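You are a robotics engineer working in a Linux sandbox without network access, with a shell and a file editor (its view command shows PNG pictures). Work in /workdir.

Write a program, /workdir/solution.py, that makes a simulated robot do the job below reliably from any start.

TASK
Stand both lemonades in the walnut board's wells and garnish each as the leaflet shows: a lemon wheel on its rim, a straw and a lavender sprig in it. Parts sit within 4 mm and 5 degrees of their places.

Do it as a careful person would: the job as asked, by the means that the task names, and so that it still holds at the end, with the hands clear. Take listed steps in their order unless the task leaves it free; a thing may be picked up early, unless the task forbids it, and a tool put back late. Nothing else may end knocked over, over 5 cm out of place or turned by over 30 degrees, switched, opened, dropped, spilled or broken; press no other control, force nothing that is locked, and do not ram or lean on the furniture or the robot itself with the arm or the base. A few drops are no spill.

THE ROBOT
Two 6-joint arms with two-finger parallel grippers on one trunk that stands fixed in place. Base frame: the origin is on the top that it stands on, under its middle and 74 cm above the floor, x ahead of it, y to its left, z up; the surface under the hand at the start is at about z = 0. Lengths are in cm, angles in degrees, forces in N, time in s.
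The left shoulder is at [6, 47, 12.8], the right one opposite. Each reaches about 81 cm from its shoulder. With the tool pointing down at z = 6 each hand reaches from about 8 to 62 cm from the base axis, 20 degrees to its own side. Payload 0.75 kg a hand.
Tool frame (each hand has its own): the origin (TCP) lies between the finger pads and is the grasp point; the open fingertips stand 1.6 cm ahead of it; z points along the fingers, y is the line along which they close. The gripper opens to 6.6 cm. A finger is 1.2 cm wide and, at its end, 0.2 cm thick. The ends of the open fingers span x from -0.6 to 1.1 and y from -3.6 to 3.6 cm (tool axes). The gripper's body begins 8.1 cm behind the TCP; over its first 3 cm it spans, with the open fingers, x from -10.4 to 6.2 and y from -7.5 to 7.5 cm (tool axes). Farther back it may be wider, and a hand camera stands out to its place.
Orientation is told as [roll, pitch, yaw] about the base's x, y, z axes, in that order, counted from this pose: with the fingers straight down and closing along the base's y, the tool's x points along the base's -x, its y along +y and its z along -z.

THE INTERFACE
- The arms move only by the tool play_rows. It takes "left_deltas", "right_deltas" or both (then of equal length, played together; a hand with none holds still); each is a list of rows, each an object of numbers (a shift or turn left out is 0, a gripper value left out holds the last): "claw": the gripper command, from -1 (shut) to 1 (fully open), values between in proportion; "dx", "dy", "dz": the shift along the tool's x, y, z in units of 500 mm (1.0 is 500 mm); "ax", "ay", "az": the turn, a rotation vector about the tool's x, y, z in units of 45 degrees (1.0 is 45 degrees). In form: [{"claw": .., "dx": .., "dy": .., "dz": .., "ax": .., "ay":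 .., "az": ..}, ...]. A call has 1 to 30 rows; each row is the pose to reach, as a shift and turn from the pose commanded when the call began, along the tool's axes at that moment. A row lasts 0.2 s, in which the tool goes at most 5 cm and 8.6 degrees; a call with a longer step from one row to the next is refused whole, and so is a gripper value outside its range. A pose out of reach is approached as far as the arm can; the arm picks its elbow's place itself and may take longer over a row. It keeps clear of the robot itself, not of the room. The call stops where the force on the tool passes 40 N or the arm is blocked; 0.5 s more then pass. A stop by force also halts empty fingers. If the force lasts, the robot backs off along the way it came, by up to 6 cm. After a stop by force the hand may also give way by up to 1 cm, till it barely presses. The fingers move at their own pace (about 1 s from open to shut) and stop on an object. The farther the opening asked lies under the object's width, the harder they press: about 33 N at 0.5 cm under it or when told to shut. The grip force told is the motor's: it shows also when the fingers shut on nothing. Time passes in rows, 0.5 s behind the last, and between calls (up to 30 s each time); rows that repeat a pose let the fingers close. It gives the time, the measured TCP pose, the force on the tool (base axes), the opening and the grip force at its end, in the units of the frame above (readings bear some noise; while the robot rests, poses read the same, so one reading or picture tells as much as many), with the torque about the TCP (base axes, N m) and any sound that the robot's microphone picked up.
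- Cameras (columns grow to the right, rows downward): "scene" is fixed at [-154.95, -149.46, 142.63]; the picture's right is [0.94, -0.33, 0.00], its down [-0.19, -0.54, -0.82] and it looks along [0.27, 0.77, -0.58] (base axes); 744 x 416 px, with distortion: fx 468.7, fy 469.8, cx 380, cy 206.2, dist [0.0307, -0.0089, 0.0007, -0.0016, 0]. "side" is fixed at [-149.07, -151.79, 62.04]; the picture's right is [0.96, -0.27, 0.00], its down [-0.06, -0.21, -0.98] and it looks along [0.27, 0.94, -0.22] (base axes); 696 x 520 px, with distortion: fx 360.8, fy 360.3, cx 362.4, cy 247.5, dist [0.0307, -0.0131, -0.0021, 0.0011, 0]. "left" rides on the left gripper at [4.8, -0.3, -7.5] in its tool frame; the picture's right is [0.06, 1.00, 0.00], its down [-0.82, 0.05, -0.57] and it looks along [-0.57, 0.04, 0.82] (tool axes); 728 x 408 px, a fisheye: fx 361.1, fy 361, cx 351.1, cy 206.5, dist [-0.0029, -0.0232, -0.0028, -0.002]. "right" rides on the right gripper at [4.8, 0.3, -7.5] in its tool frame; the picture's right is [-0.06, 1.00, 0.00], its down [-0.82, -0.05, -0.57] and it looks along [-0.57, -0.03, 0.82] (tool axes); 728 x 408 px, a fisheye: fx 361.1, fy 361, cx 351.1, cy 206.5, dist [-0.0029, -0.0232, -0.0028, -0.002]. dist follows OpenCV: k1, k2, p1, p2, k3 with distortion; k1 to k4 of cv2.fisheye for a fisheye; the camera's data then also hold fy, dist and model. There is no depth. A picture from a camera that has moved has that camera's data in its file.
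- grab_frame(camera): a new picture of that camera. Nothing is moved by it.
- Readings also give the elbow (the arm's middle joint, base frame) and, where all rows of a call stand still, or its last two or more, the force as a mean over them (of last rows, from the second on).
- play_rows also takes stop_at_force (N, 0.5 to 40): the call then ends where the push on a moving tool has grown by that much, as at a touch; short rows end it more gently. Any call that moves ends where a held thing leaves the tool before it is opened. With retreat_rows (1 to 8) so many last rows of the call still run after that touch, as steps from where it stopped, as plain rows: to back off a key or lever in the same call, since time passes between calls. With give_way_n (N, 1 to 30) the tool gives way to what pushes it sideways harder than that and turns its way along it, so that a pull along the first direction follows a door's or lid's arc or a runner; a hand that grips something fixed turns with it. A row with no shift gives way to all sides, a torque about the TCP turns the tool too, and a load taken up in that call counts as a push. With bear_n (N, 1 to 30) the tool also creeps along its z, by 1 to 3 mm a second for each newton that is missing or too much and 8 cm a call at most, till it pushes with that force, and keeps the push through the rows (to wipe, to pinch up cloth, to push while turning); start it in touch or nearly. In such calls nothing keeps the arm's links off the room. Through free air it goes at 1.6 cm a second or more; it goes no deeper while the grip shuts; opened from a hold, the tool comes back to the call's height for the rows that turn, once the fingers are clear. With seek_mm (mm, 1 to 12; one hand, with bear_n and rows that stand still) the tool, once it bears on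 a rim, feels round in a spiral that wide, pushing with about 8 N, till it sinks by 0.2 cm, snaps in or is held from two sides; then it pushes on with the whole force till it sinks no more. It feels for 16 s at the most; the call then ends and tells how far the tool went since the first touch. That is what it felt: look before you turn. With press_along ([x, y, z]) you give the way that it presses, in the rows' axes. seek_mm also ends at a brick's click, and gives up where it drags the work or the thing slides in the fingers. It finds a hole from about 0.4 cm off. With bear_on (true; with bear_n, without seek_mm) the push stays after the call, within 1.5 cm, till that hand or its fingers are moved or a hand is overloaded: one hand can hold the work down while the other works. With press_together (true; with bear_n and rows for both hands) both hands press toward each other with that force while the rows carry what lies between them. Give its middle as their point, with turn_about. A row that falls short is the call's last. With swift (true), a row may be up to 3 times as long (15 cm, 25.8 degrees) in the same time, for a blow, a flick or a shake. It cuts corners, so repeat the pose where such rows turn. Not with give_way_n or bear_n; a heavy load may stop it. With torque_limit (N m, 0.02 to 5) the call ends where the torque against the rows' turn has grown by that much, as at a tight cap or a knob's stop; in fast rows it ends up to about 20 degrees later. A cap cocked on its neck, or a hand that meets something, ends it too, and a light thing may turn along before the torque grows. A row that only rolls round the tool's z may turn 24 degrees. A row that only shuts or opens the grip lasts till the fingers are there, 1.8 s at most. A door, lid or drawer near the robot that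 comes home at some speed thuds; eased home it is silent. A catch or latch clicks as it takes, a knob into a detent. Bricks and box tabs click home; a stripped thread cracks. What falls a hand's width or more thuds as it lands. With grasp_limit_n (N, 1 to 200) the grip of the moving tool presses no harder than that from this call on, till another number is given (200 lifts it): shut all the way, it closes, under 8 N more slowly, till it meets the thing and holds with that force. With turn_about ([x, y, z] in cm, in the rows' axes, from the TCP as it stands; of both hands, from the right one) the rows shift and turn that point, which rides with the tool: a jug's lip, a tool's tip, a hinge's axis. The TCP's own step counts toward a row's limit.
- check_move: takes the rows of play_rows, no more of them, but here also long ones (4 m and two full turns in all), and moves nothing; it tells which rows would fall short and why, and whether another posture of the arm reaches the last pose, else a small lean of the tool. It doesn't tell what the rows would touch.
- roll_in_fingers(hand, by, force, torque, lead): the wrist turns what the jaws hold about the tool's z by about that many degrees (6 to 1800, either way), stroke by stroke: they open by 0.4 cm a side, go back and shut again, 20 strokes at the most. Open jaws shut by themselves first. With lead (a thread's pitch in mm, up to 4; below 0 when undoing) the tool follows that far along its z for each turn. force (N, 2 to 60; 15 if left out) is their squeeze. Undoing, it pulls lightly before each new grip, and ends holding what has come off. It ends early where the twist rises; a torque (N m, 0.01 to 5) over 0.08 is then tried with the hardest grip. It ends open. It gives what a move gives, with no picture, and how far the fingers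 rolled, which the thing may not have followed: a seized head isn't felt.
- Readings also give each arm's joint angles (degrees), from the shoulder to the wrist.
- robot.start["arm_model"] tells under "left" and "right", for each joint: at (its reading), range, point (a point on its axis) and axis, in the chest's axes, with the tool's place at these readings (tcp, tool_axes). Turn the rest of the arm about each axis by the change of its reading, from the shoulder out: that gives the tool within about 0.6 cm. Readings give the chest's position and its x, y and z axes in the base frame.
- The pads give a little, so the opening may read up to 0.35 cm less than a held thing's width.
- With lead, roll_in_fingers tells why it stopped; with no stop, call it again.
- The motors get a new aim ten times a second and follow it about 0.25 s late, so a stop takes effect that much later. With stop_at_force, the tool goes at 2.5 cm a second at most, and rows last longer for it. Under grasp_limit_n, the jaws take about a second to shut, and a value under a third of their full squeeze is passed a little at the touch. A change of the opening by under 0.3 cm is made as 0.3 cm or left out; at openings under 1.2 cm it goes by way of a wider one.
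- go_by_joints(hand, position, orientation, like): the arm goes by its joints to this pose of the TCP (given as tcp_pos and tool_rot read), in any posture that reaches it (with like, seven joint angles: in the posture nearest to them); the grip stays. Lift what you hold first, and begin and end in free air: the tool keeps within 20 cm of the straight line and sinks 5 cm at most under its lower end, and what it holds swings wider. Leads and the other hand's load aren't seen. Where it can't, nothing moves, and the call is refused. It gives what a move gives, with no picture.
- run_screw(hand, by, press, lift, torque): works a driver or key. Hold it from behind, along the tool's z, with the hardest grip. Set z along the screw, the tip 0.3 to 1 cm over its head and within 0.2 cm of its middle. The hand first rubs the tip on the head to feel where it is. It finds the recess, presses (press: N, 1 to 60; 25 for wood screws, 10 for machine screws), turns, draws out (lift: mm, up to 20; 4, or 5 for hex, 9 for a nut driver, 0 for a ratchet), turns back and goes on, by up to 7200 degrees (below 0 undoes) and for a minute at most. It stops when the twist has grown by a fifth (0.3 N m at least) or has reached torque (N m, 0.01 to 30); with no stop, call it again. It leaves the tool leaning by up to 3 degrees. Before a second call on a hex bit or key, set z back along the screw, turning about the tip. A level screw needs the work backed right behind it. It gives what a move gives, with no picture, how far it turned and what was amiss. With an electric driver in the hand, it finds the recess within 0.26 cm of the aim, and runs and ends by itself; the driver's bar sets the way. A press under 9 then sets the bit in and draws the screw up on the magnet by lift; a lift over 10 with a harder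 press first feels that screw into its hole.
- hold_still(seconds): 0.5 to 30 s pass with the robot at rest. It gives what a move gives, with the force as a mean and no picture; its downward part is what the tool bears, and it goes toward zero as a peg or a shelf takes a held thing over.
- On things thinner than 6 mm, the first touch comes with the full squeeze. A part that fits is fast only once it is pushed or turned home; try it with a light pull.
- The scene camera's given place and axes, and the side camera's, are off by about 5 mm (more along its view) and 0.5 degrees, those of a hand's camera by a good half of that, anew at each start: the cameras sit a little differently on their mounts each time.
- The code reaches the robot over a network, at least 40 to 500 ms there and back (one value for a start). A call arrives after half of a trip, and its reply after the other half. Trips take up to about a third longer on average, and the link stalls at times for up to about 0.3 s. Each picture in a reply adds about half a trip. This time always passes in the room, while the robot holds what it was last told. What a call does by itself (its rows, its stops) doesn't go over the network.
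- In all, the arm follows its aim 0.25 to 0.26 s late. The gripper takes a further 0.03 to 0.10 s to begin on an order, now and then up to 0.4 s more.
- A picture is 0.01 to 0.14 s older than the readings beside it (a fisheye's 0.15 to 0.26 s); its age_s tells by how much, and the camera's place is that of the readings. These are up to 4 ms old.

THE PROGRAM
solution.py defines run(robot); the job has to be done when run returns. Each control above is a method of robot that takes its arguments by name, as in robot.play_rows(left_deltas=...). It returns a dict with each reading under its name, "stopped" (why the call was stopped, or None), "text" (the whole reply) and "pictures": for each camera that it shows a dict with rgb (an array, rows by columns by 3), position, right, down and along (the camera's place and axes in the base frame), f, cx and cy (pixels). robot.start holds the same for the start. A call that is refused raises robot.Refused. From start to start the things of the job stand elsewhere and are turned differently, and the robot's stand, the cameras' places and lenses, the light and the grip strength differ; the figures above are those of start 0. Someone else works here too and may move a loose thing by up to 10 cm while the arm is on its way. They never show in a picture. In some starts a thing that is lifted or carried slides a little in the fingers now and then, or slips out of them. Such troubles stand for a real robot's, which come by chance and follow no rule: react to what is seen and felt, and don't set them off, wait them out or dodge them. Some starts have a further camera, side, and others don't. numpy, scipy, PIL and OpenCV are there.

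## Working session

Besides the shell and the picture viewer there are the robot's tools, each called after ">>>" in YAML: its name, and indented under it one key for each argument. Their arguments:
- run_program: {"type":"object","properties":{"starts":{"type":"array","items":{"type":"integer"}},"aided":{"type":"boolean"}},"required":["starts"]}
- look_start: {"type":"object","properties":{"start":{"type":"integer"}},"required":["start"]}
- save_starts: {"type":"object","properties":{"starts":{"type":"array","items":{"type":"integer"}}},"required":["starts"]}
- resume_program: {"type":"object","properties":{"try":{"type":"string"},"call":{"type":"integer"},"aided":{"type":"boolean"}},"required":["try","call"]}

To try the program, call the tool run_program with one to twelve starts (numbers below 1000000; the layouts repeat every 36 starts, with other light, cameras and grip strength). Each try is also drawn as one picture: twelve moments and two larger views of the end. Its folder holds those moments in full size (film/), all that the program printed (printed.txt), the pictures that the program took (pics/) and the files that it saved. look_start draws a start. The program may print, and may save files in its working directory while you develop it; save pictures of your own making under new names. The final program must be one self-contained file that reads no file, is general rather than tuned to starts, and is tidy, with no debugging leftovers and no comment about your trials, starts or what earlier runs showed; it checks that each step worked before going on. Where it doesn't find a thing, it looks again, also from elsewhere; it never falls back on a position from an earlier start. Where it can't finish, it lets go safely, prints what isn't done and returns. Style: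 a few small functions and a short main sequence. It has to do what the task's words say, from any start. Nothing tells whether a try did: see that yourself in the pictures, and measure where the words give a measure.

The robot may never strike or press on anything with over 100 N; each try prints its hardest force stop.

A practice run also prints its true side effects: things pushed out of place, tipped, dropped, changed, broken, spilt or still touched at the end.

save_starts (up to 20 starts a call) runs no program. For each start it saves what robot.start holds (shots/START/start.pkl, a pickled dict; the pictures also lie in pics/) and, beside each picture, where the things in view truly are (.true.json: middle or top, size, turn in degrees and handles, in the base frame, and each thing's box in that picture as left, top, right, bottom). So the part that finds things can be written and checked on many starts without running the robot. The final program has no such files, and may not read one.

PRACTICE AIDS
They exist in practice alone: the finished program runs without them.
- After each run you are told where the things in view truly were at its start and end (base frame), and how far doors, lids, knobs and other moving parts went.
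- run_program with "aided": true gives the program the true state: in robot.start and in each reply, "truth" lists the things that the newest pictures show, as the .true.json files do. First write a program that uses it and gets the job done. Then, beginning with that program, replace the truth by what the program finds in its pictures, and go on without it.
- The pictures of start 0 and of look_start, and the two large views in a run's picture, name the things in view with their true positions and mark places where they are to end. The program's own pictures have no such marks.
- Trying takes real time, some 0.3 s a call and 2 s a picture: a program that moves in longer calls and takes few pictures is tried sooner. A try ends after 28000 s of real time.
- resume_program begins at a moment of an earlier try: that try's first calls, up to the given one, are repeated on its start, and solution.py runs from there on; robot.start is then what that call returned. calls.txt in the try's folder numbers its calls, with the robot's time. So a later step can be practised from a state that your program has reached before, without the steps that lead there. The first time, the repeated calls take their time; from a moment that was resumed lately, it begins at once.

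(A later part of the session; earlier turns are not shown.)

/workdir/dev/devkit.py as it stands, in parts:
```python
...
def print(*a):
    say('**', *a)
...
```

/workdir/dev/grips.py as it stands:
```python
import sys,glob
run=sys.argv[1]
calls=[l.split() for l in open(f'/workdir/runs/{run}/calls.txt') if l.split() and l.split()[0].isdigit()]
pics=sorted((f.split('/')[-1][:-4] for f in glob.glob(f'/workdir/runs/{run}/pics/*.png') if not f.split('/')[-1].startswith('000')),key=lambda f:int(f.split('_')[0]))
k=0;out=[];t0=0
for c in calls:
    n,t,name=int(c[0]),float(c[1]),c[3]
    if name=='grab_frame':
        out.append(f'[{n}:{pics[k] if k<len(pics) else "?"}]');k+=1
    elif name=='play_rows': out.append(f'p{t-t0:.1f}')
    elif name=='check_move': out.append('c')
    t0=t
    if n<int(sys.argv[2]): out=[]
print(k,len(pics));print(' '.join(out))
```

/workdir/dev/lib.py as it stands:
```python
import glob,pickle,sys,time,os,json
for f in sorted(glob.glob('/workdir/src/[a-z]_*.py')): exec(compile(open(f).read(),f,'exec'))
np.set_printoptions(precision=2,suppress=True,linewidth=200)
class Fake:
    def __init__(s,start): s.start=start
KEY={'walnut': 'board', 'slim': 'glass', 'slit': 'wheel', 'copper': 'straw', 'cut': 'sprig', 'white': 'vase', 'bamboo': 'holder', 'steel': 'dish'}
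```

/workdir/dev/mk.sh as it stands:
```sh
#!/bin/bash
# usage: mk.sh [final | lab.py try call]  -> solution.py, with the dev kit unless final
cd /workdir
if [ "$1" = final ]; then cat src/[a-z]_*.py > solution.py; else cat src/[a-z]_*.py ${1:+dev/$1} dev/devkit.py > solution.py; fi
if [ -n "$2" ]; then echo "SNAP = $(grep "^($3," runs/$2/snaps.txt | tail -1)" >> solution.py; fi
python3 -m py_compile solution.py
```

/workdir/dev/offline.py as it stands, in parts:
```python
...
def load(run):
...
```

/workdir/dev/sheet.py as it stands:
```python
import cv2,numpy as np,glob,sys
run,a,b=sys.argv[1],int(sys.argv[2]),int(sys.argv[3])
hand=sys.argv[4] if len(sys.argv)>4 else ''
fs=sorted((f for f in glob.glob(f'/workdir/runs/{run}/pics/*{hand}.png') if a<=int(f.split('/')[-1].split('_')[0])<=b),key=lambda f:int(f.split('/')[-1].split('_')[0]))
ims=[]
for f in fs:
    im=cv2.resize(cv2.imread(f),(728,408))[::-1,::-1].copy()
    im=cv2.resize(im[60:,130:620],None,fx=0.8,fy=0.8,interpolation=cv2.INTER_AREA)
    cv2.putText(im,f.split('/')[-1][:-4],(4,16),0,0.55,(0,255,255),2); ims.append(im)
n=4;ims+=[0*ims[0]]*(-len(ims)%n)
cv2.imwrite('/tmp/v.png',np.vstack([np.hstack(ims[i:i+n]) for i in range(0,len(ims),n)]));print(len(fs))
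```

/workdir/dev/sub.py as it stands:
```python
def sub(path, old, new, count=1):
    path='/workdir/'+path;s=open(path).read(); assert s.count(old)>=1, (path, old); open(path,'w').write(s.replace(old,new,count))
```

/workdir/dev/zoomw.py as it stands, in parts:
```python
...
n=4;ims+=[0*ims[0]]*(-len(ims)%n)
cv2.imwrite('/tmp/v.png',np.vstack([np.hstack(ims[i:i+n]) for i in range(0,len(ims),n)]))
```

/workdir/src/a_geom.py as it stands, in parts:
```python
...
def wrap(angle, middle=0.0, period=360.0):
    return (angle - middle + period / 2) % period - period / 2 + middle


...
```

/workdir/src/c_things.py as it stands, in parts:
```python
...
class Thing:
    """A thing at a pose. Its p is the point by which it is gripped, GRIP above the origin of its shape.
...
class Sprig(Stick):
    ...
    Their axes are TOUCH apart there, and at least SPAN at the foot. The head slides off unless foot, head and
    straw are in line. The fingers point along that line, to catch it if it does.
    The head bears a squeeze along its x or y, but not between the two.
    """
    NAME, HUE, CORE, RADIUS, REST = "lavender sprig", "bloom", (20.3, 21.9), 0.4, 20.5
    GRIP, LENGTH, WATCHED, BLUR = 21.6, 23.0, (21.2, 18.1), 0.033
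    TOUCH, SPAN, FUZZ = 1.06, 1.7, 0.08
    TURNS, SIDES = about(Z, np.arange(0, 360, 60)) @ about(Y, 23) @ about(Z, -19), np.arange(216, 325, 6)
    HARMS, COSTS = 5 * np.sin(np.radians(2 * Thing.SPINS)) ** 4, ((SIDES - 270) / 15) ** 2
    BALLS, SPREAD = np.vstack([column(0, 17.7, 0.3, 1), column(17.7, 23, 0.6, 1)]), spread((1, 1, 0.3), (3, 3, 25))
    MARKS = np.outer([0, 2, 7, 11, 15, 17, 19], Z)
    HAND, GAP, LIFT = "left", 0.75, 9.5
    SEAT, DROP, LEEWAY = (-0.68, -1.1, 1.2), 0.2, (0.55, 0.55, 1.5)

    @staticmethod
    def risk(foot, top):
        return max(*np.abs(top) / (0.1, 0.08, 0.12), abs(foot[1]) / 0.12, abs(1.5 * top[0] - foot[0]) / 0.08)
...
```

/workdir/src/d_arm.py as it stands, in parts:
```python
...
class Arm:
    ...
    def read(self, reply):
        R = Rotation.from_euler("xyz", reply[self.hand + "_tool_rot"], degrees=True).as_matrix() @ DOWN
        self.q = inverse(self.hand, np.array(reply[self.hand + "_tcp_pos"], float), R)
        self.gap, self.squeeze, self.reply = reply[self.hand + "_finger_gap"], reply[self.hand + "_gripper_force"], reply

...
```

```bash
cd /workdir; python3 - <<'E'
exec(open('dev/sub.py').read())
sub('src/c_things.py','HARMS, COSTS = 5 * np.sin(np.radians(2 * Thing.SPINS)) ** 4, ((SIDES - 270) / 15) ** 2','HARMS, COSTS = (wrap(Thing.SPINS, 0, 90) / 6) ** 2, ((SIDES - 270) / 15) ** 2')
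E
sed -i 's/^for n in sys.argv.*/for n in sys.argv[1:]: one(int(n),[H0])/' dev/t_spin.py; python3 dev/t_spin.py 0 1 5 8 15 20 26 29 31; python3 dev/grips.py 102_start81 700 | fold -w 4000
```

```text
0 | [   0( +0) 6.6    0( +0) 7.4] [  90( +0) 4.5   -0( +0) 4.7]
1 | [  -0( +0) 15.7   -0( +0) 17.9] [   0( +0) 11.4   90( +0) 12.0]
5 | [  -0( +0) 13.6   90( +0) 14.5] [   0( +0) 8.8   90( +0) 9.2]
8 | [   0( +0) 11.5    0( +0) 13.7] [   0( +0) 8.9    0( +0) 9.9]
15 | [   0( +0) 16.4   90( +0) 17.1] [  -0( +0) 13.2   90( +0) 13.7]
20 | [  -0( +0) 16.7   -0( +0) 17.7] [  90( +0) 11.0   -0( +0) 11.1]
26 | [   0( +0) 16.4    0( +0) 18.0] [   0( +0) 12.9   90( +0) 13.4]
29 | [  -0( +0) 8.9   -0( +0) 9.0] [   0( +0) 6.3    0( +0) 7.4]
31 | [   0( +0) 13.0  -72(+18) 26.9] [   0( +0) 7.1   90( +0) 8.4]
479 479
[701:759_left] p2.0 c p2.7 [706:764_left] p2.2 [709:767_left] p1.9 [712:770_left] p1.9 p1.2 p2.5 p4.4 c p5.5 p2.0 c p3.6 [723:781_right] [725:783_left] c p4.7 [729:788_right] [731:790_left] c p4.0 p4.1 [736:795_right] [738:797_left] c p6.0 p5.8 [743:802_right] [745:804_left] c p4.6 [749:808_right] [751:810_left] c p3.4 [755:814_right] [757:816_left] c p3.5 p3.6 p2.3 p5.9 p1.2 p3.1 p3.1 [767:827_left] p1.8 [770:830_left] p2.4 [773:833_left] p4.7 p3.0 p1.9 c p4.1 [780:840_right] c p5.4 [784:844_right] c p5.9 [788:848_right] [790:850_left] c p3.7 p1.5 c p3.9 [797:857_left] c p4.5 [801:861_left] p2.0 c p2.9 [806:866_left] p2.2 [809:870_left] p1.9 [812:873_left] p1.7 p2.8 p4.3 c p6.1 p1.9 c p4.5 [822:883_right] [824:885_left] c p6.3 [828:889_right] [830:891_left] c p5.1 [834:895_right] [836:897_left] c p5.5 [840:901_right] [842:903_left] c p2.5 [846:907_right] [848:909_left] c p1.8 [852:913_right] [854:915_left] c p5.9 p3.9 p2.2 p1.3 p5.7 p3.1 p3.0 [864:926_left] p1.9 [867:929_left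] p2.4 [870:932_left] p4.5 p3.1 p2.0 c p3.5 [877:939_right] c p5.0 [881:943_right] c p4.9 [885:947_right] [887:949_left] c p3.7 [891:953_left] c p6.1 [895:957_left] c p4.1 [899:962_left] [901:964_right] c p1.3 [905:968_left] c p4.5 [909:972_left] c p4.7 p4.5 [914:977_left] c p6.5 [918:981_left] c p5.4 [922:985_left] c p3.3 [926:989_left] [928:991_right] c p3.6 [932:995_left] c p5.1 [936:999_left] c p3.2 [940:1003_left] c p3.9 c p4.8 p1.7 c p3.4 [949:1013_right] c p5.8 [953:1017_right] p2.1 c p5.1 p5.1 [959:1023_right] p2.2 [962:1026_right] p1.8 [965:1029_right] p1.9 p1.3 p1.2 p2.5 p6.5 c p3.5 [974:1038_left] [976:1040_right] c p5.8 [980:1044_left] [982:1046_right] c p4.9 p4.9 [987:1051_left] [989:1053_right] [991:1055_right] c p5.5 [995:1060_left] [997:1062_right] c p5.8 [1001:1066_left] [1003:1068_right] c p5.3 p5.1 [1008:1073_left] [1010:1075_right] c p3.9 p1.5 c p2.0 [1017:1082_left] [1019:1084_right] c p5.5 [1023:1088_left] [1025:1090_right] p2.0 c p2.7 [1030:1095_left] p2.2 [1033:1098_left] p1.9 [1036:1101_left] p1.8 p1.3 p1.4 p1.2 p2.7 p6.7 c p5.5 p1.8 c p6.2 [1049:1115_right] [1051:1117_left] c p3.8 p3.9 [1056:1122_right] [1058:1124_left] c p4.7 [1062:1128_right] [1064:1130_left] c p5.5 [1068:1134_right] [1070:1136_left] c p4.6 p4.2 [1075:1141_right] [1077:1143_left] c p3.9 [1081:1147_right] [1083:1149_left] c p5.0 p3.7 p2.3 p1.2 p1.5 p5.7 p3.1 p3.0 p3.1 [1095:1161_left] p4.9 p3.1 p1.8 c p2.6 [1102:1169_left] [1104:1171_right] c p5.0 [1108:1175_left] [1110:1177_right] c p3.1 [1114:1181_left] [1116:1183_right] [1118:1185_right] c p4.0 p3.9 c p6.1 p1.7 c p3.5 [1128:1195_left] [1130:1197_right] c p4.3 p4.2 [1135:1202_left] [1137:1204_right] c p2.8 [1141:1208_left] [1143:1210_right] c p2.7 [1147:1214_left] [1149:1216_right] c p5.7 p5.5 [1154:1221_left] [1156:1223_right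] c p2.7 [1160:1227_left] [1162:1229_right] c p3.1 p3.7 p2.2 p1.3 p1.3 p5.8 p3.1 p3.1 [1173:1241_right] p1.9 [1176:1244_right] p2.6 [1179:1247_right] p2.8 [1182:1250_right] p3.5 [1185:1253_right] p1.8 [1188:1256_right] p2.6 [1191:1259_right] p4.6 p3.1 p1.9 c p4.5 [1198:1266_left] c p6.0 [1202:1270_left] c p2.8 [1206:1274_left] [1208:1276_right] c p3.3 c p4.0 p4.1 p1.6 c p2.8 [1218:1286_left] c p4.2 [1222:1290_left] p2.2 c p5.2 [1227:1295_left] p2.4 p1.3 [1231:1300_left] p1.9 [1234:1303_left] p1.9 p2.6 p6.5 c p3.6 [1241:1310_right] [1243:1312_left] c p5.4 [1247:1316_right] [1249:1318_left] c p3.1 [1253:1322_right] [1255:1324_left] [1257:1326_left] c p3.3 c p6.3 p1.9 c p3.4 [1266:1335_right] [1268:1337_left] c p6.1 [1272:1341_right] [1274:1343_left] c p6.1 [1278:1347_right] [1280:1349_left] c p4.7 [1284:1353_right] [1286:1355_left] c p4.1 [1290:1359_right] [1292:1361_left] c p2.5 [1296:1365_right] [1298:1367_left] c p4.7 p3.4 p2.3 p1.3 p5.9 p1.2 p2.5 p2.7 [1309:1379_left] p1.8 [1312:1382_left] p2.4 [1315:1385_left] p2.6 [1318:1388_left] p2.8 p2.7 [1322:1392_left] p1.7 [1325:1395_left] p2.4 [1328:1398_left] p4.3 p3.1 p1.8 c p3.5 [1335:1405_right] c p5.7 [1339:1409_right] c p2.7 [1343:1413_ri
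ght] [1345:1415_left] c p5.9 [1349:1419_left] c p6.5 [1353:1423_left] c p6.2 [1357:1427_left] [1359:1429_right] c p2.7 [1363:1433_left] c p5.3 [1367:1437_left] c p2.8 [1371:1442_left] c p3.6 c p3.5 p1.8 c p3.1 [1380:1451_left] c p3.5 [1384:1455_left] p2.0 c p3.2 [1389:1460_left] p2.2 [1392:1463_left] p1.9 [1395:1466_left] p1.9 p3.6 p3.1 c p1.2 p2.3 p1.3 p1.2 p1.4 c p3.9 [1408:1479_right] [1410:1481_left] c p4.8 [1414:1485_right] [1416:1487_left] p1.8 p1.3 p1.5 c p4.6 [1423:1494_right] [1425:1496_left] c p6.5 [1429:1500_right] [1431:1502_left] p1.6 p2.3 p1.3 p1.8 c p1.3 [1439:1510_right] [1441:1512_left] c p5.4 [1445:1516_right] [1447:1518_left] p5.1 p3.0 p1.9 c p1.3 [1454:1526_right] c p3.8 p3.9 [1459:1531_right] c p5.1 [1463:1535_right] [1465:1537_left] c p5.5 [1469:1541_right] c p4.7 p4.6 [1474:1546_right] c p4.7 p4.6 [1479:1551_right] c p4.5 [1483:1555_left] c p4.2 [1487:1559_left] c p6.2 p6.1 [1492:1564_left] [1494:1566_right] c p3.3 [1498:1570_left] c p6.3 [1502:1574_left] c p4.9 [1506:1578_left] c p3.5 c p3.3 p1.6 c p3.5 [1515:1587_right] c p3.8 [1519:1592_right] p2.1 c p4.5 [1524:1597_right] p2.3 [1527:1600_right] p1.9 [1530:1603_right] p1.8 p2.7 p6.7 c p3.5 [1537:1610_left] [1539:1612_right] c p6.0 [1543:1616_left] [1545:1618_right] c p4.5 [1549:1622_left] [1551:1624_right] [1553:1626_right] c p3.4 c p5.9 p2.0 c p6.1 [1562:1635_left] [1564:1637_right] c p5.6 [1568:1641_left] [1570:1643_right] c p2.5 [1574:1647_left] [1576:1649_right] c p4.4 p4.3 [1581:1654_left] [1583:1656_right] c p4.9 p4.9 [1588:1661_left] [1590:1663_right] c p2.3 [1594:1667_left] [1596:1669_right] c p6.4 p3.7 p2.3 p1.2 p5.7 p1.3 p2.3 [1606:1680_right] p1.8 [1609:1683_right] p2.4 [1612:1686_right] p2.6 [1615:1689_right] p2.9 p2.7 p2.7 [1620:1694_right] p1.9 [1623:1697_right] p2.4 [1626:1700_right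] p2.7 [1629:1703_right] p2.8 p2.7 [1633:1707_right] p1.8 [1636:1710_right] p2.4 [1639:1713_right] p2.6 [1642:1716_right] p2.8 [1645:1719_right] p1.9 [1648:1722_right] p2.4 [1651:1725_right] p4.4 p3.2 p1.9 c p5.6 [1658:1732_left] c p5.5 [1662:1736_left] c p3.3 [1666:1740_left] [1668:1742_right] c p4.1 [1672:1746_left] c p5.5 [1676:1750_left] c p4.1 [1680:1754_left] c p3.3 c p5.5 p1.6 c p6.1 [1689:1764_right] c p4.3 [1693:1768_right] p2.2 c p5.1 p5.1 [1699:1774_right] p2.3 [1702:1777_right] p1.9 [1705:1780_right] p1.9 p2.6 p6.5 c p3.8 [1712:1787_left] [1714:1789_right] c p3.9 p3.9 [1719:1794_left] [1721:1796_right] c p5.1 p5.1 [1726:1801_left] [1728:1803_right] [1730:1805_right] c p4.6 p4.5 c p3.5 p2.0 c p5.7 [1740:1815_left] [1742:1817_right] c p5.8 [1746:1821_left] [1748:1823_right] c p5.3 [1752:1827_left] [1754:1829_right] c p5.7 [1758:1833_left] [1760:1835_right] c p4.9 p4.9 [1765:1840_left] [1767:1842_right] c p5.0 p5.2 [1772:1848_left] [1774:1850_right] c p3.2 p3.7 p2.3 p1.2 p5.7 p2.5 p2.6 [1784:1860_right] p1.8 [1787:1863_right] p2.5 [1790:1866_right] p2.8 [1793:1869_right] p3.2 p3.1 p3.1 [1798:1874_right] p1.9 [1801:1877_right] p2.4 [1804:1880_right] p4.6 p3.1 p1.9 c p3.2 [1811:1887_left] c p4.9 p4.8 [1816:1892_left] c p3.7 [1820:1896_left] [1822:1898_right] c p3.3 c p4.9 p1.6 c p3.9 [1831:1907_left] c p4.3 [1835:1911_left] p3.6 c p4.8 [1840:1916_left] p2.3 [1843:1919_left] p1.8 [1846:1922_left] p1.7 p2.7 p6.4 c p3.3 [1853:1929_right] [1855:1931_left] c p5.7 [1859:1935_right] [1861:1937_left] c p2.9 [1865:1942_right] [1867:1944_left] [1869:1946_left] c p4.1 p4.0 c p4.9 p4.6 p1.9 c p3.4 [1880:1957_right] [1882:1959_left] c p4.5 p4.5 [1887:1964_right] [1889:1966_left] c p3.1 [1893:1970_right] [1895:1972_left] c p2.9 [1899:1976_right] [1901:1978_left] c p3.6 [1905:1982_right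] [1907:1984_left] c p6.5 [1911:1988_right] [1913:1990_left] c p4.0 p3.7 p2.3 p1.2 p5.7 p3.1 p3.1 [1923:2000_left] p1.8 [1926:2003_left] p2.4 [1929:2006_left] p2.8 [1932:2009_left] p2.8 p2.7 [1936:2013_left] p1.8 [1939:2016_left] p2.3 [1942:2019_left] p4.0 p3.0 p1.9 c p3.7 [1949:2026_right] c p3.8 p3.9 [1954:2031_right] c p3.9 [1958:2035_right] [1960:2037_left] c p4.6 [1964:2041_left] 
c p4.2 [1968:2046_left] c p4.1 p3.9 [1973:2051_left] [1975:2053_right] c p4.9 p4.7 [1980:2058_left] c p2.5 [1984:2062_left] c p5.0 [1988:2066_left] [1990:2068_right] c p3.6 c p5.5
```

```bash
cd /workdir; cat > dev/rel.py <<'E'
"""usage: rel.py RUN pic pic ... -> zoomed crops of the finger region"""
import cv2,numpy as np,sys,glob
run=sys.argv[1];ims=[]
for n in sys.argv[2:]:
    f=glob.glob(f'/workdir/runs/{run}/pics/{int(n):03d}_*.png')[0]
    im=cv2.resize(cv2.imread(f),(728,408))[::-1,::-1]
    im=cv2.resize(im[160:408,315:440],None,fx=1.25,fy=1.25,interpolation=cv2.INTER_CUBIC)
    im=np.uint8(255*(im/255.)**0.7).copy()
    cv2.putText(im,f.split('/')[-1][:-4],(4,16),0,0.55,(0,255,255),2); ims.append(im)
n=10;ims+=[0*ims[0]]*(-len(ims)%n)
cv2.imwrite('/tmp/v.png',np.vstack([np.hstack(ims[i:i+n]) for i in range(0,len(ims),n)]))
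E
python3 dev/rel.py 102_start81 827 830 833 926 929 932 1241 1244 1247 1250 1253 1256 1259 1379 1382 1385 1388 1392 1395 1398 1680 1683 1686 1689 1694 1697 1700 1703 1707 1710 1713 1716 1719 1722 1725 1860 1863 1866 1869 1874 1877 1880 2000 2003 2006 2009 2013 2016 2019
```

```text
(no output)
```

View /tmp/v.png

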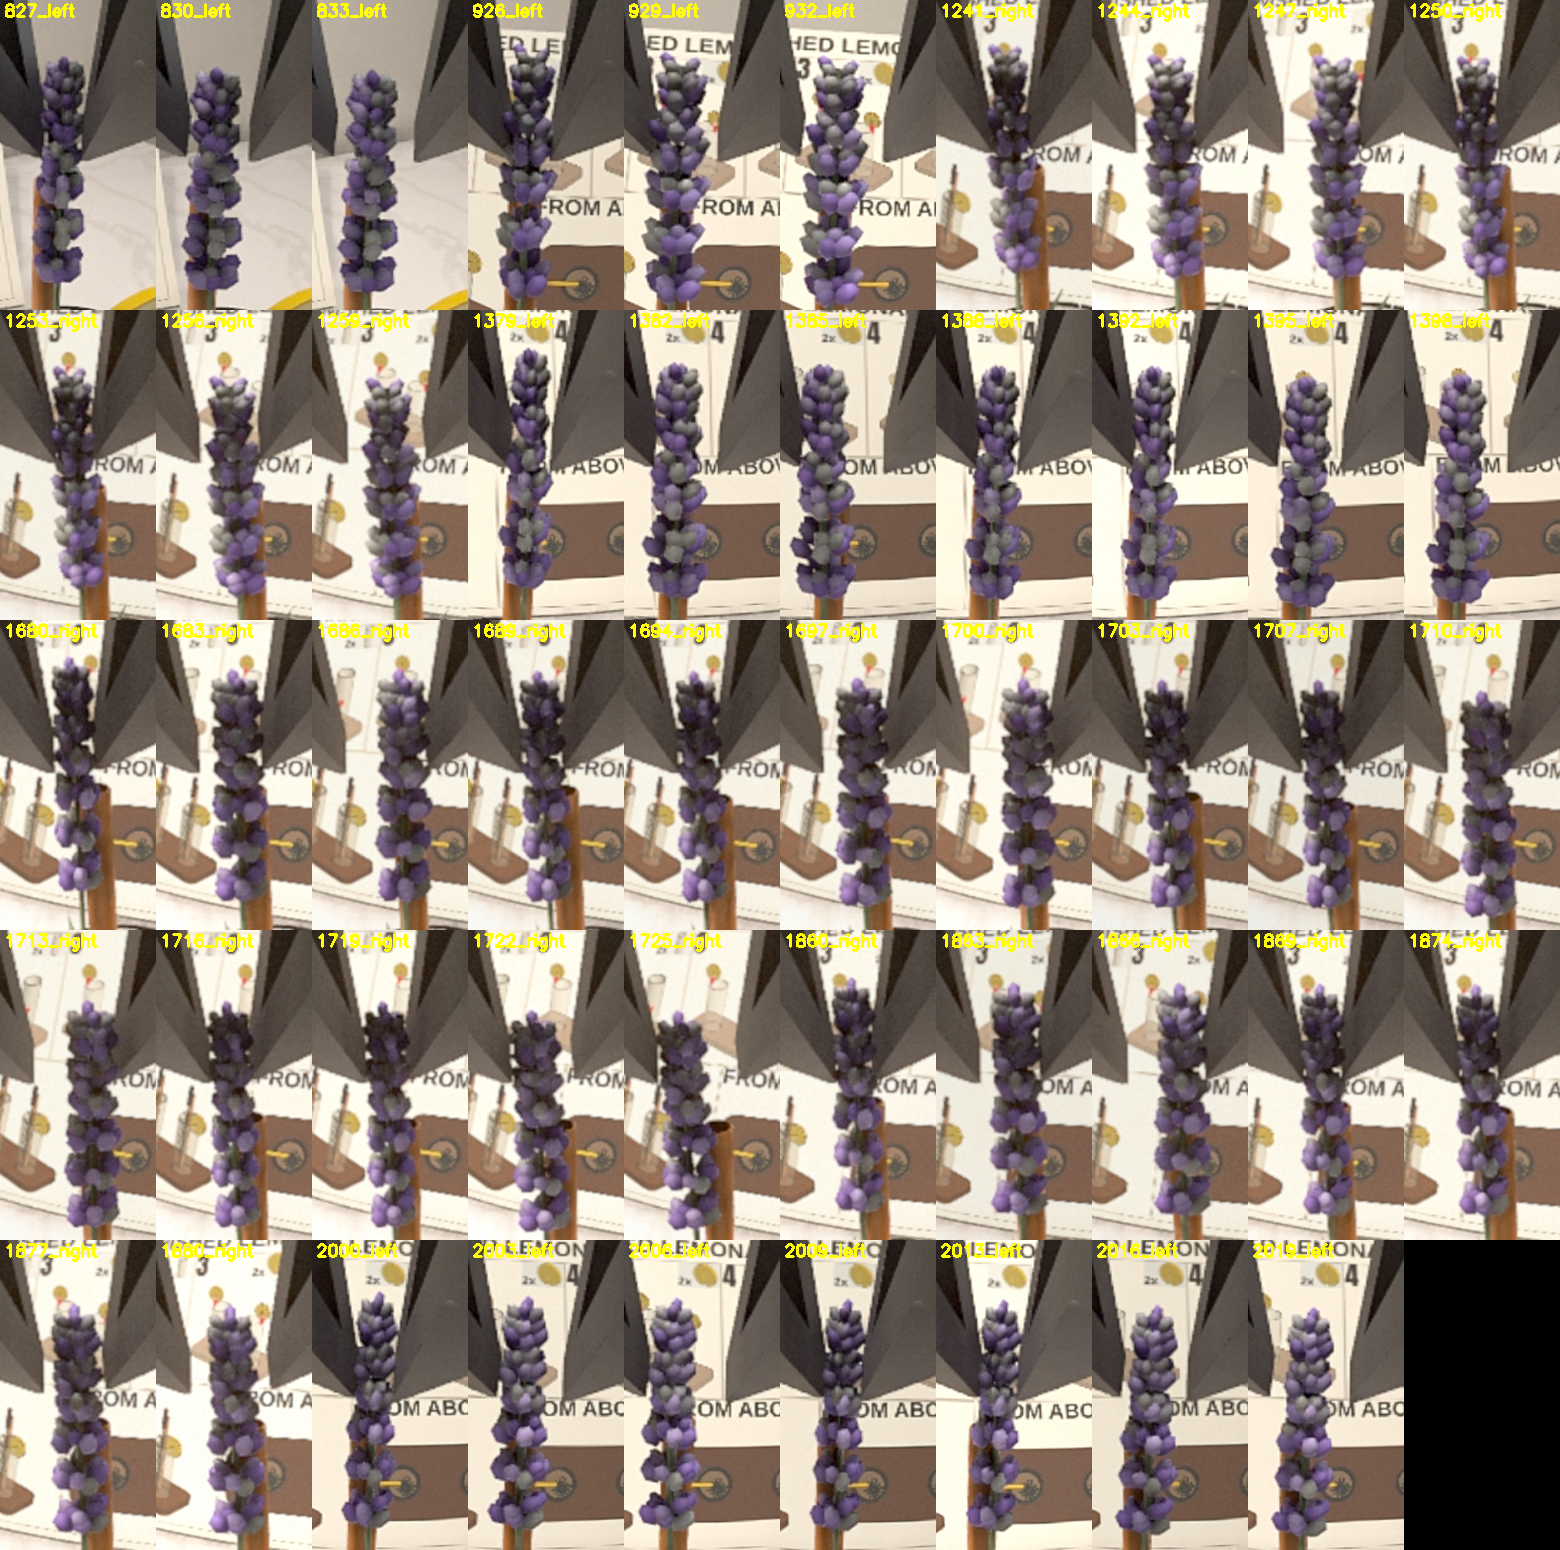

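```bash
cd /workdir; python3 dev/sheet.py 102_start81 835 1030 >/dev/null; python3 - <<'E'
import cv2,numpy as np,glob
ims=[]
for n in (840,844,848,939,943,947,953,957,962,968,972,977,981,985,989,995,999,1003,1013,1017):
    f=glob.glob(f'/workdir/runs/102_start81/pics/{n:03d}_*.png')[0]
    im=cv2.resize(cv2.imread(f),(728,408))[::-1,::-1].copy()
    im=cv2.resize(im[20:,130:620],None,fx=0.8,fy=0.8,interpolation=cv2.INTER_AREA)
    cv2.putText(im,f.split('/')[-1][:-4],(4,16),0,0.55,(0,255,255),2); ims.append(im)
n=4;cv2.imwrite('/tmp/v.png',np.vstack([np.hstack(ims[i:i+n]) for i in range(0,len(ims),n)]))
E
```

```text
(no output)
```

View /tmp/v.png

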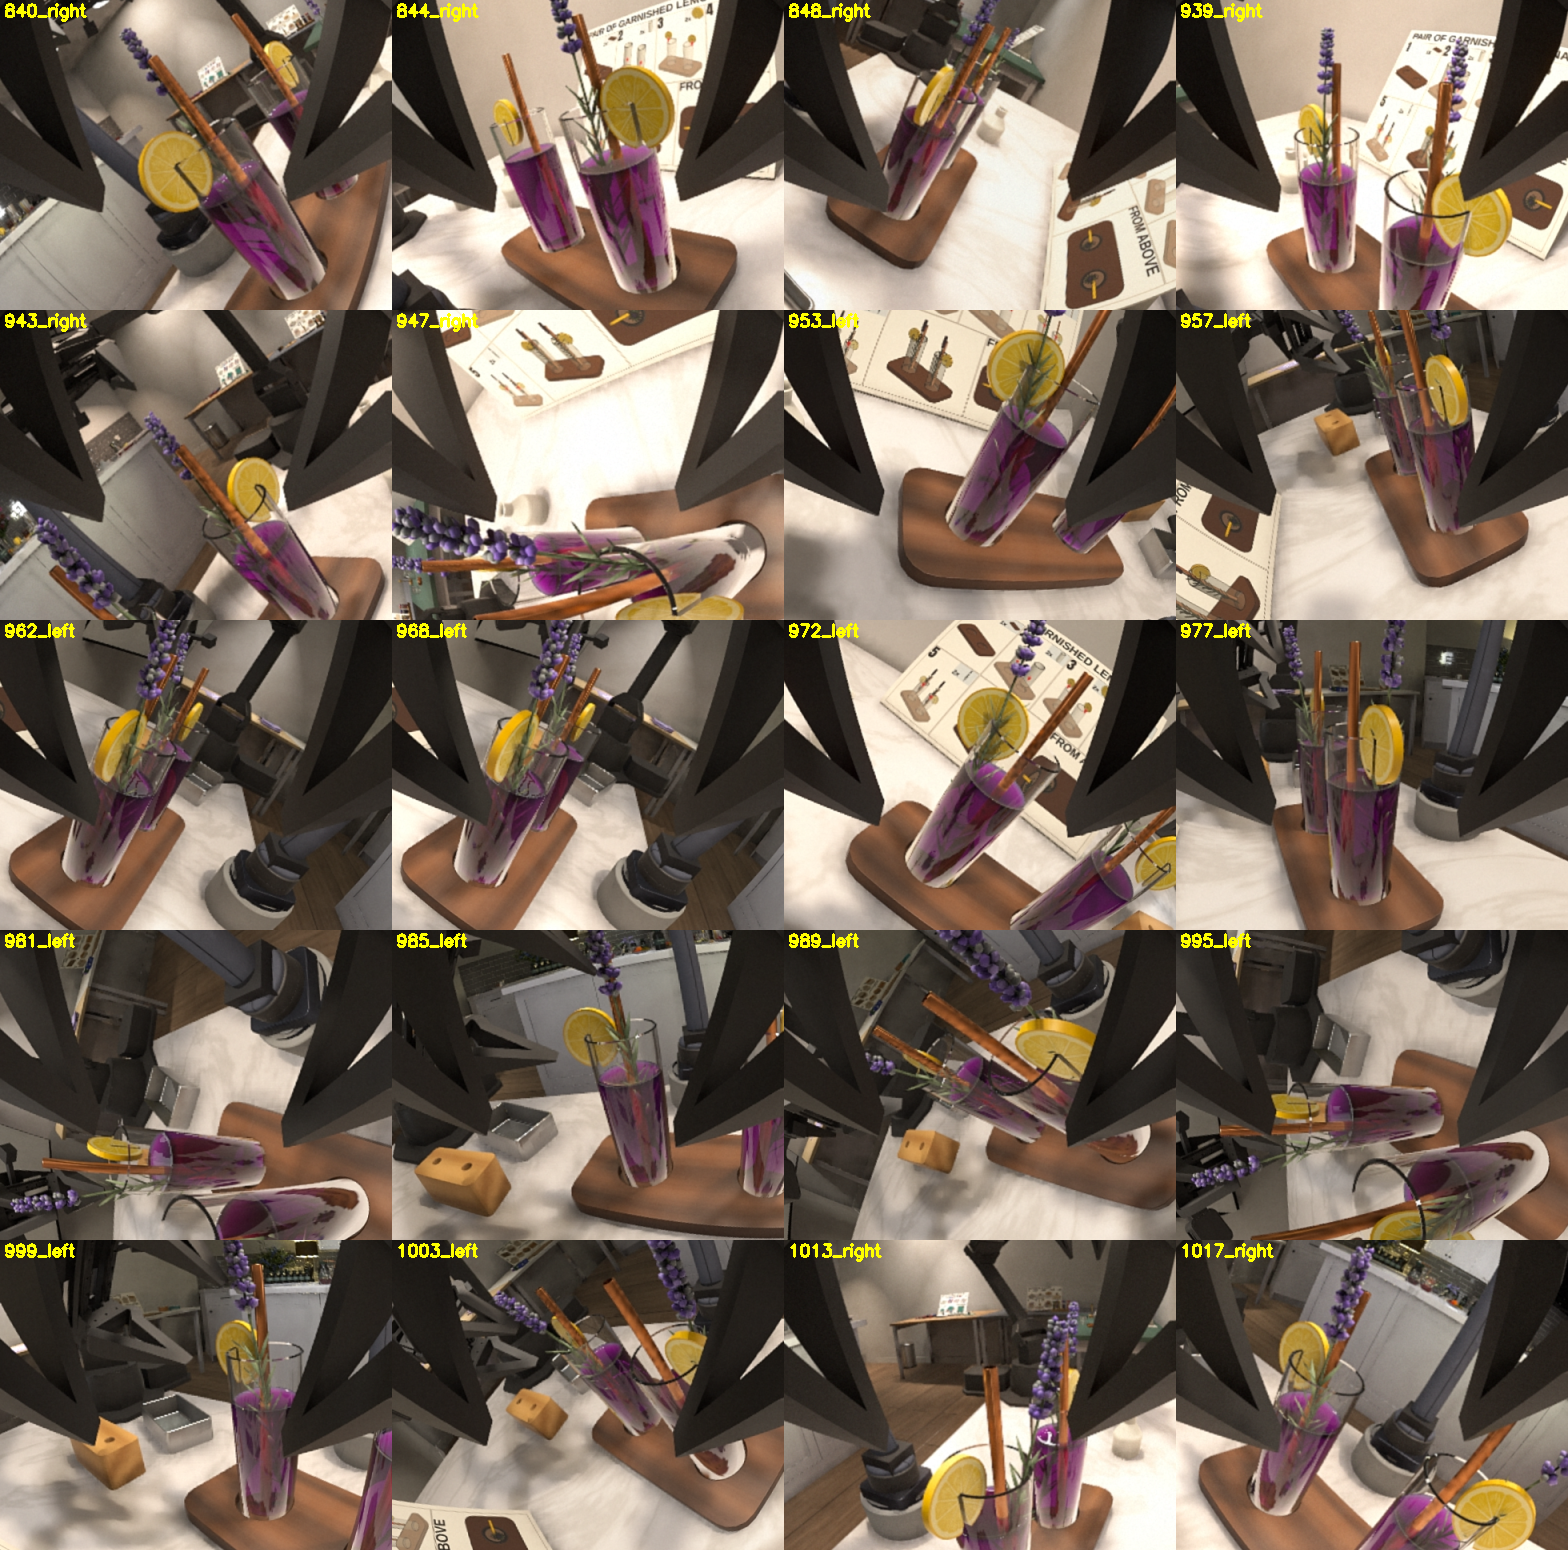

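```bash
cd /workdir; cat > /tmp/t6.py <<'E'
exec(open('/workdir/dev/lib.py').read())
for n in ('939_right','943_right','947_right','949_left','953_left','957_left','962_left','964_right'):
    c=json.load(open(f'/workdir/runs/102_start81/pics/{n}.json'));s=1 if 'left' in n else -1
    A=np.array([c['right'],c['down'],c['along']]).T@np.array([[0.06*s,1,0],[-.82,.05*s,-.57],[-.57,.04*s,.82]]);t=np.array(c['position'])-A@[4.8,-.3*s,-7.5]
    print(n,'cam',c['position'],'tcp',t,'x',A[:,0],'y',A[:,1],'z',A[:,2])
    for name,p in (('Rwheel',(15,-9.7,15.4)),('Rglass',(15.7,-7,10)),('Rsprigtop',(15.5,-6.3,24)),('Lwheel',(19,7.1,15.4)),('Lsprigtop',(17.8,4.1,24))):
        l=(np.array(p)-t)@A
        if np.linalg.norm(l-[0,0,-8])<20: print('    ',name,l)
E
python3 /tmp/t6.py; python3 - <<'E'
import cv2,numpy as np,glob
ims=[]
for n in (939,943,947,949,953,964):
    f=glob.glob(f'/workdir/runs/102_start81/pics/{n:03d}_*.png')[0]
    im=cv2.resize(cv2.imread(f),(728,408))[::-1,::-1].copy()
    cv2.putText(im,f.split('/')[-1][:-4],(4,16),0,0.55,(0,255,255),2); ims.append(im)
n=2;cv2.imwrite('/tmp/v.png',np.vstack([np.hstack(ims[i:i+n]) for i in range(0,len(ims),n)]))
E
```

```text
939_right cam [0.68, -12.83, 24.06] tcp [ 7.22 -8.29 20.07] x [-0.69 -0.51 -0.51] y [-0.6   0.8   0.01] z [ 0.4   0.31 -0.86]
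     Rwheel [-2.3  -5.89  6.7 ]
     Rsprigtop [-8.77 -3.34  0.59]
943_right cam [32.52, -8.96, 25.33] tcp [26.39 -2.66 23.9 ] x [ 0.1  -0.8  -0.59] y [-0.62 -0.52  0.59] z [-0.78  0.31 -0.55]
     Rsprigtop [1.78 8.66 7.31]
     Lsprigtop [-6.32  1.83  8.71]
947_right cam [18.69, -15.95, 26.08] tcp [21.67 -9.94 20.22] x [-0.95 -0.02  0.31] y [0.24 0.58 0.78] z [-0.2   0.81 -0.55]
     Rwheel [ 4.83 -5.2   4.19]
     Rglass [ 2.42 -7.67  9.2 ]
     Rsprigtop [6.96 3.61 2.11]
949_left cam [1.99, 8.26, 29.69] tcp [10.46  5.59 29.04] x [-0.58  0.16 -0.8 ] y [ 0.34  0.94 -0.05] z [ 0.75 -0.29 -0.6 ]
     Lsprigtop [-0.45  1.32  8.92]
953_left cam [3.99, 18.17, 18.73] tcp [ 9.73 13.15 14.13] x [-0.9   0.25 -0.36] y [ 0.41  0.8  -0.44] z [ 0.17 -0.54 -0.82]
     Lwheel [-10.33  -1.64   3.82]
     Lsprigtop [-13.08  -8.34  -1.85]
957_left cam [30.54, 22.77, 21.84] tcp [28.58 15.14 17.69] x [ 0.52  0.73 -0.44] y [ 0.85 -0.43  0.31] z [ 0.04 -0.53 -0.84]
     Lwheel [-9.91 -5.38  5.82]
     Lsprigtop [-16.48  -2.47   0.11]
962_left cam [16.14, 24.36, 22.31] tcp [15.27 16.01 19.34] x [-0.27  0.8  -0.54] y [ 0.91  0.01 -0.43] z [-0.33 -0.6  -0.73]
     Lwheel [-5.98  4.92  7.03]
     Lsprigtop [-12.7    0.13   2.98]
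964_right cam [18.65, -15.98, 26.11] tcp [21.65 -9.97 20.26] x [-0.95 -0.02  0.31] y [0.24 0.58 0.78] z [-0.2   0.81 -0.55]
     Rwheel [ 4.8  -5.22  4.21]
     Rglass [ 2.39 -7.7   9.22]
     Rsprigtop [6.92 3.59 2.15]
```

View /tmp/v.png

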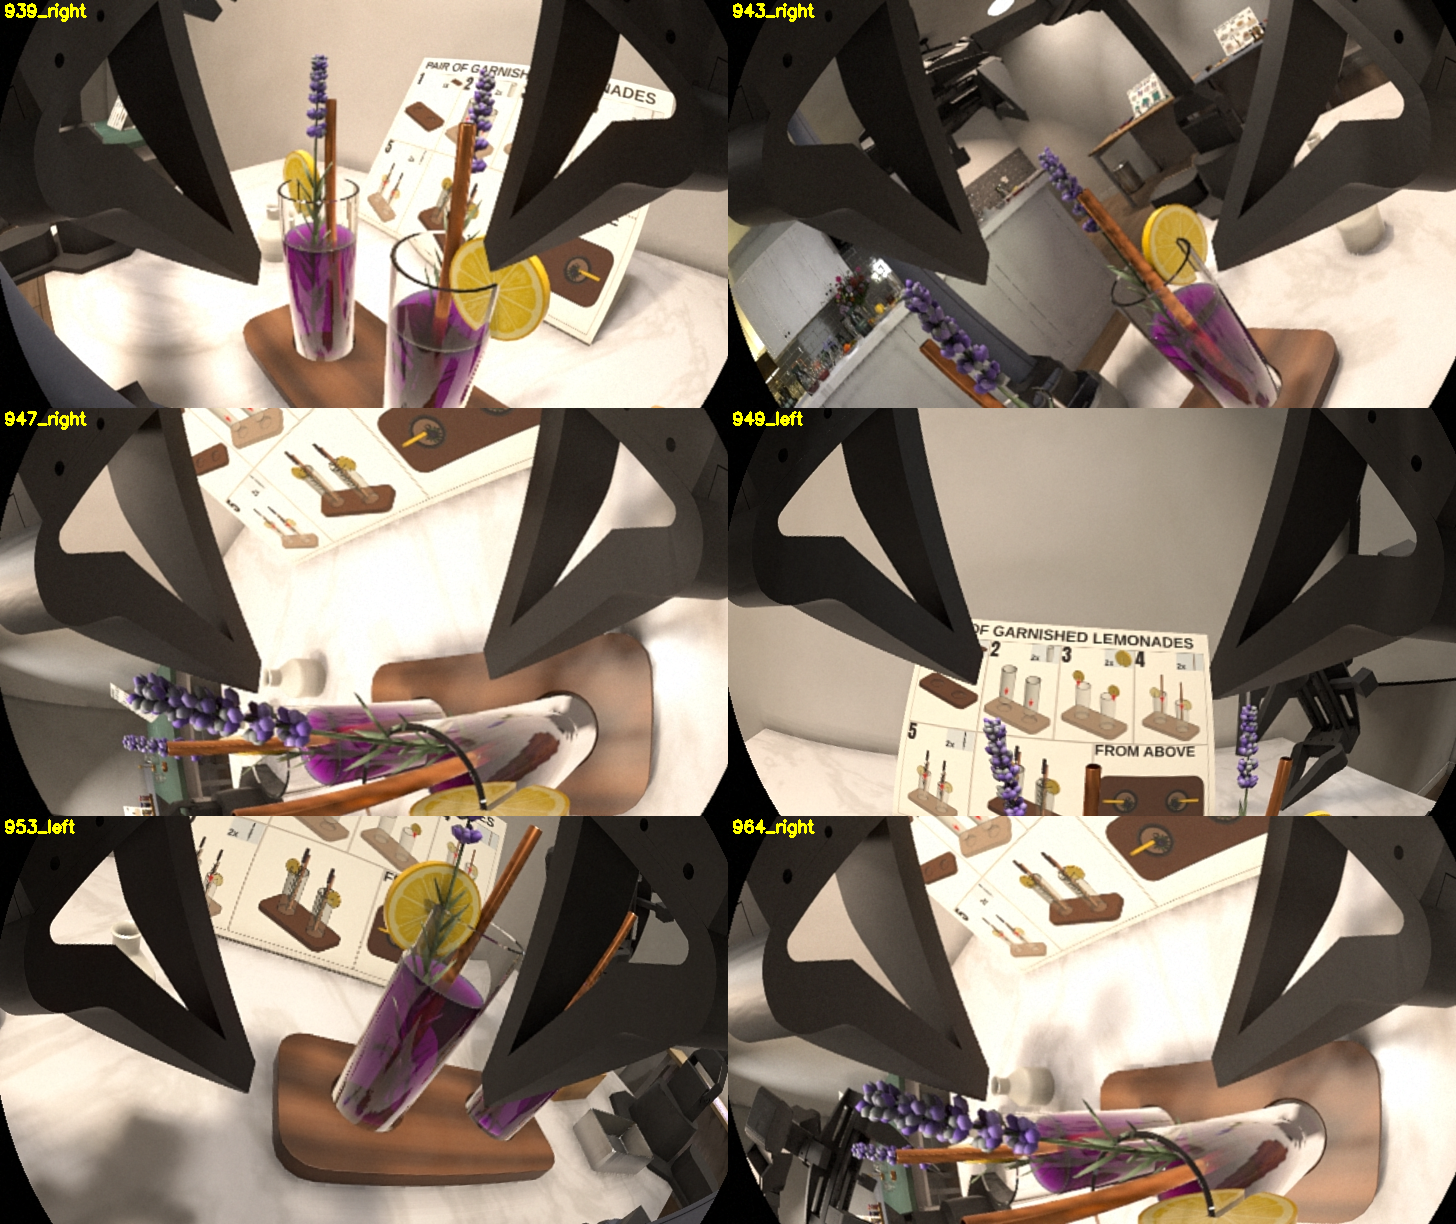

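```bash
cd /workdir; dev/mk.sh final; timeout 300 python3 dev/smoke.py 10 12 | cut -c1-80; cp solution.py old/final_E.py; rm -rf old/src_E; cp -r src old/src_E; diff old/final_D.py old/final_E.py
```

```text
10 | placed 8 ok 8 setbacks 0 t 951 calls 645 pics 184 cpu 47 | straw w0 z20.9 a
12 | placed 8 ok 8 setbacks 0 t 954 calls 647 pics 184 cpu 56
586c586
<     HARMS, COSTS = 5 * np.sin(np.radians(2 * Thing.SPINS)) ** 4, ((SIDES - 270) / 15) ** 2
---
>     HARMS, COSTS = (wrap(Thing.SPINS, 0, 90) / 6) ** 2, ((SIDES - 270) / 15) ** 2
```

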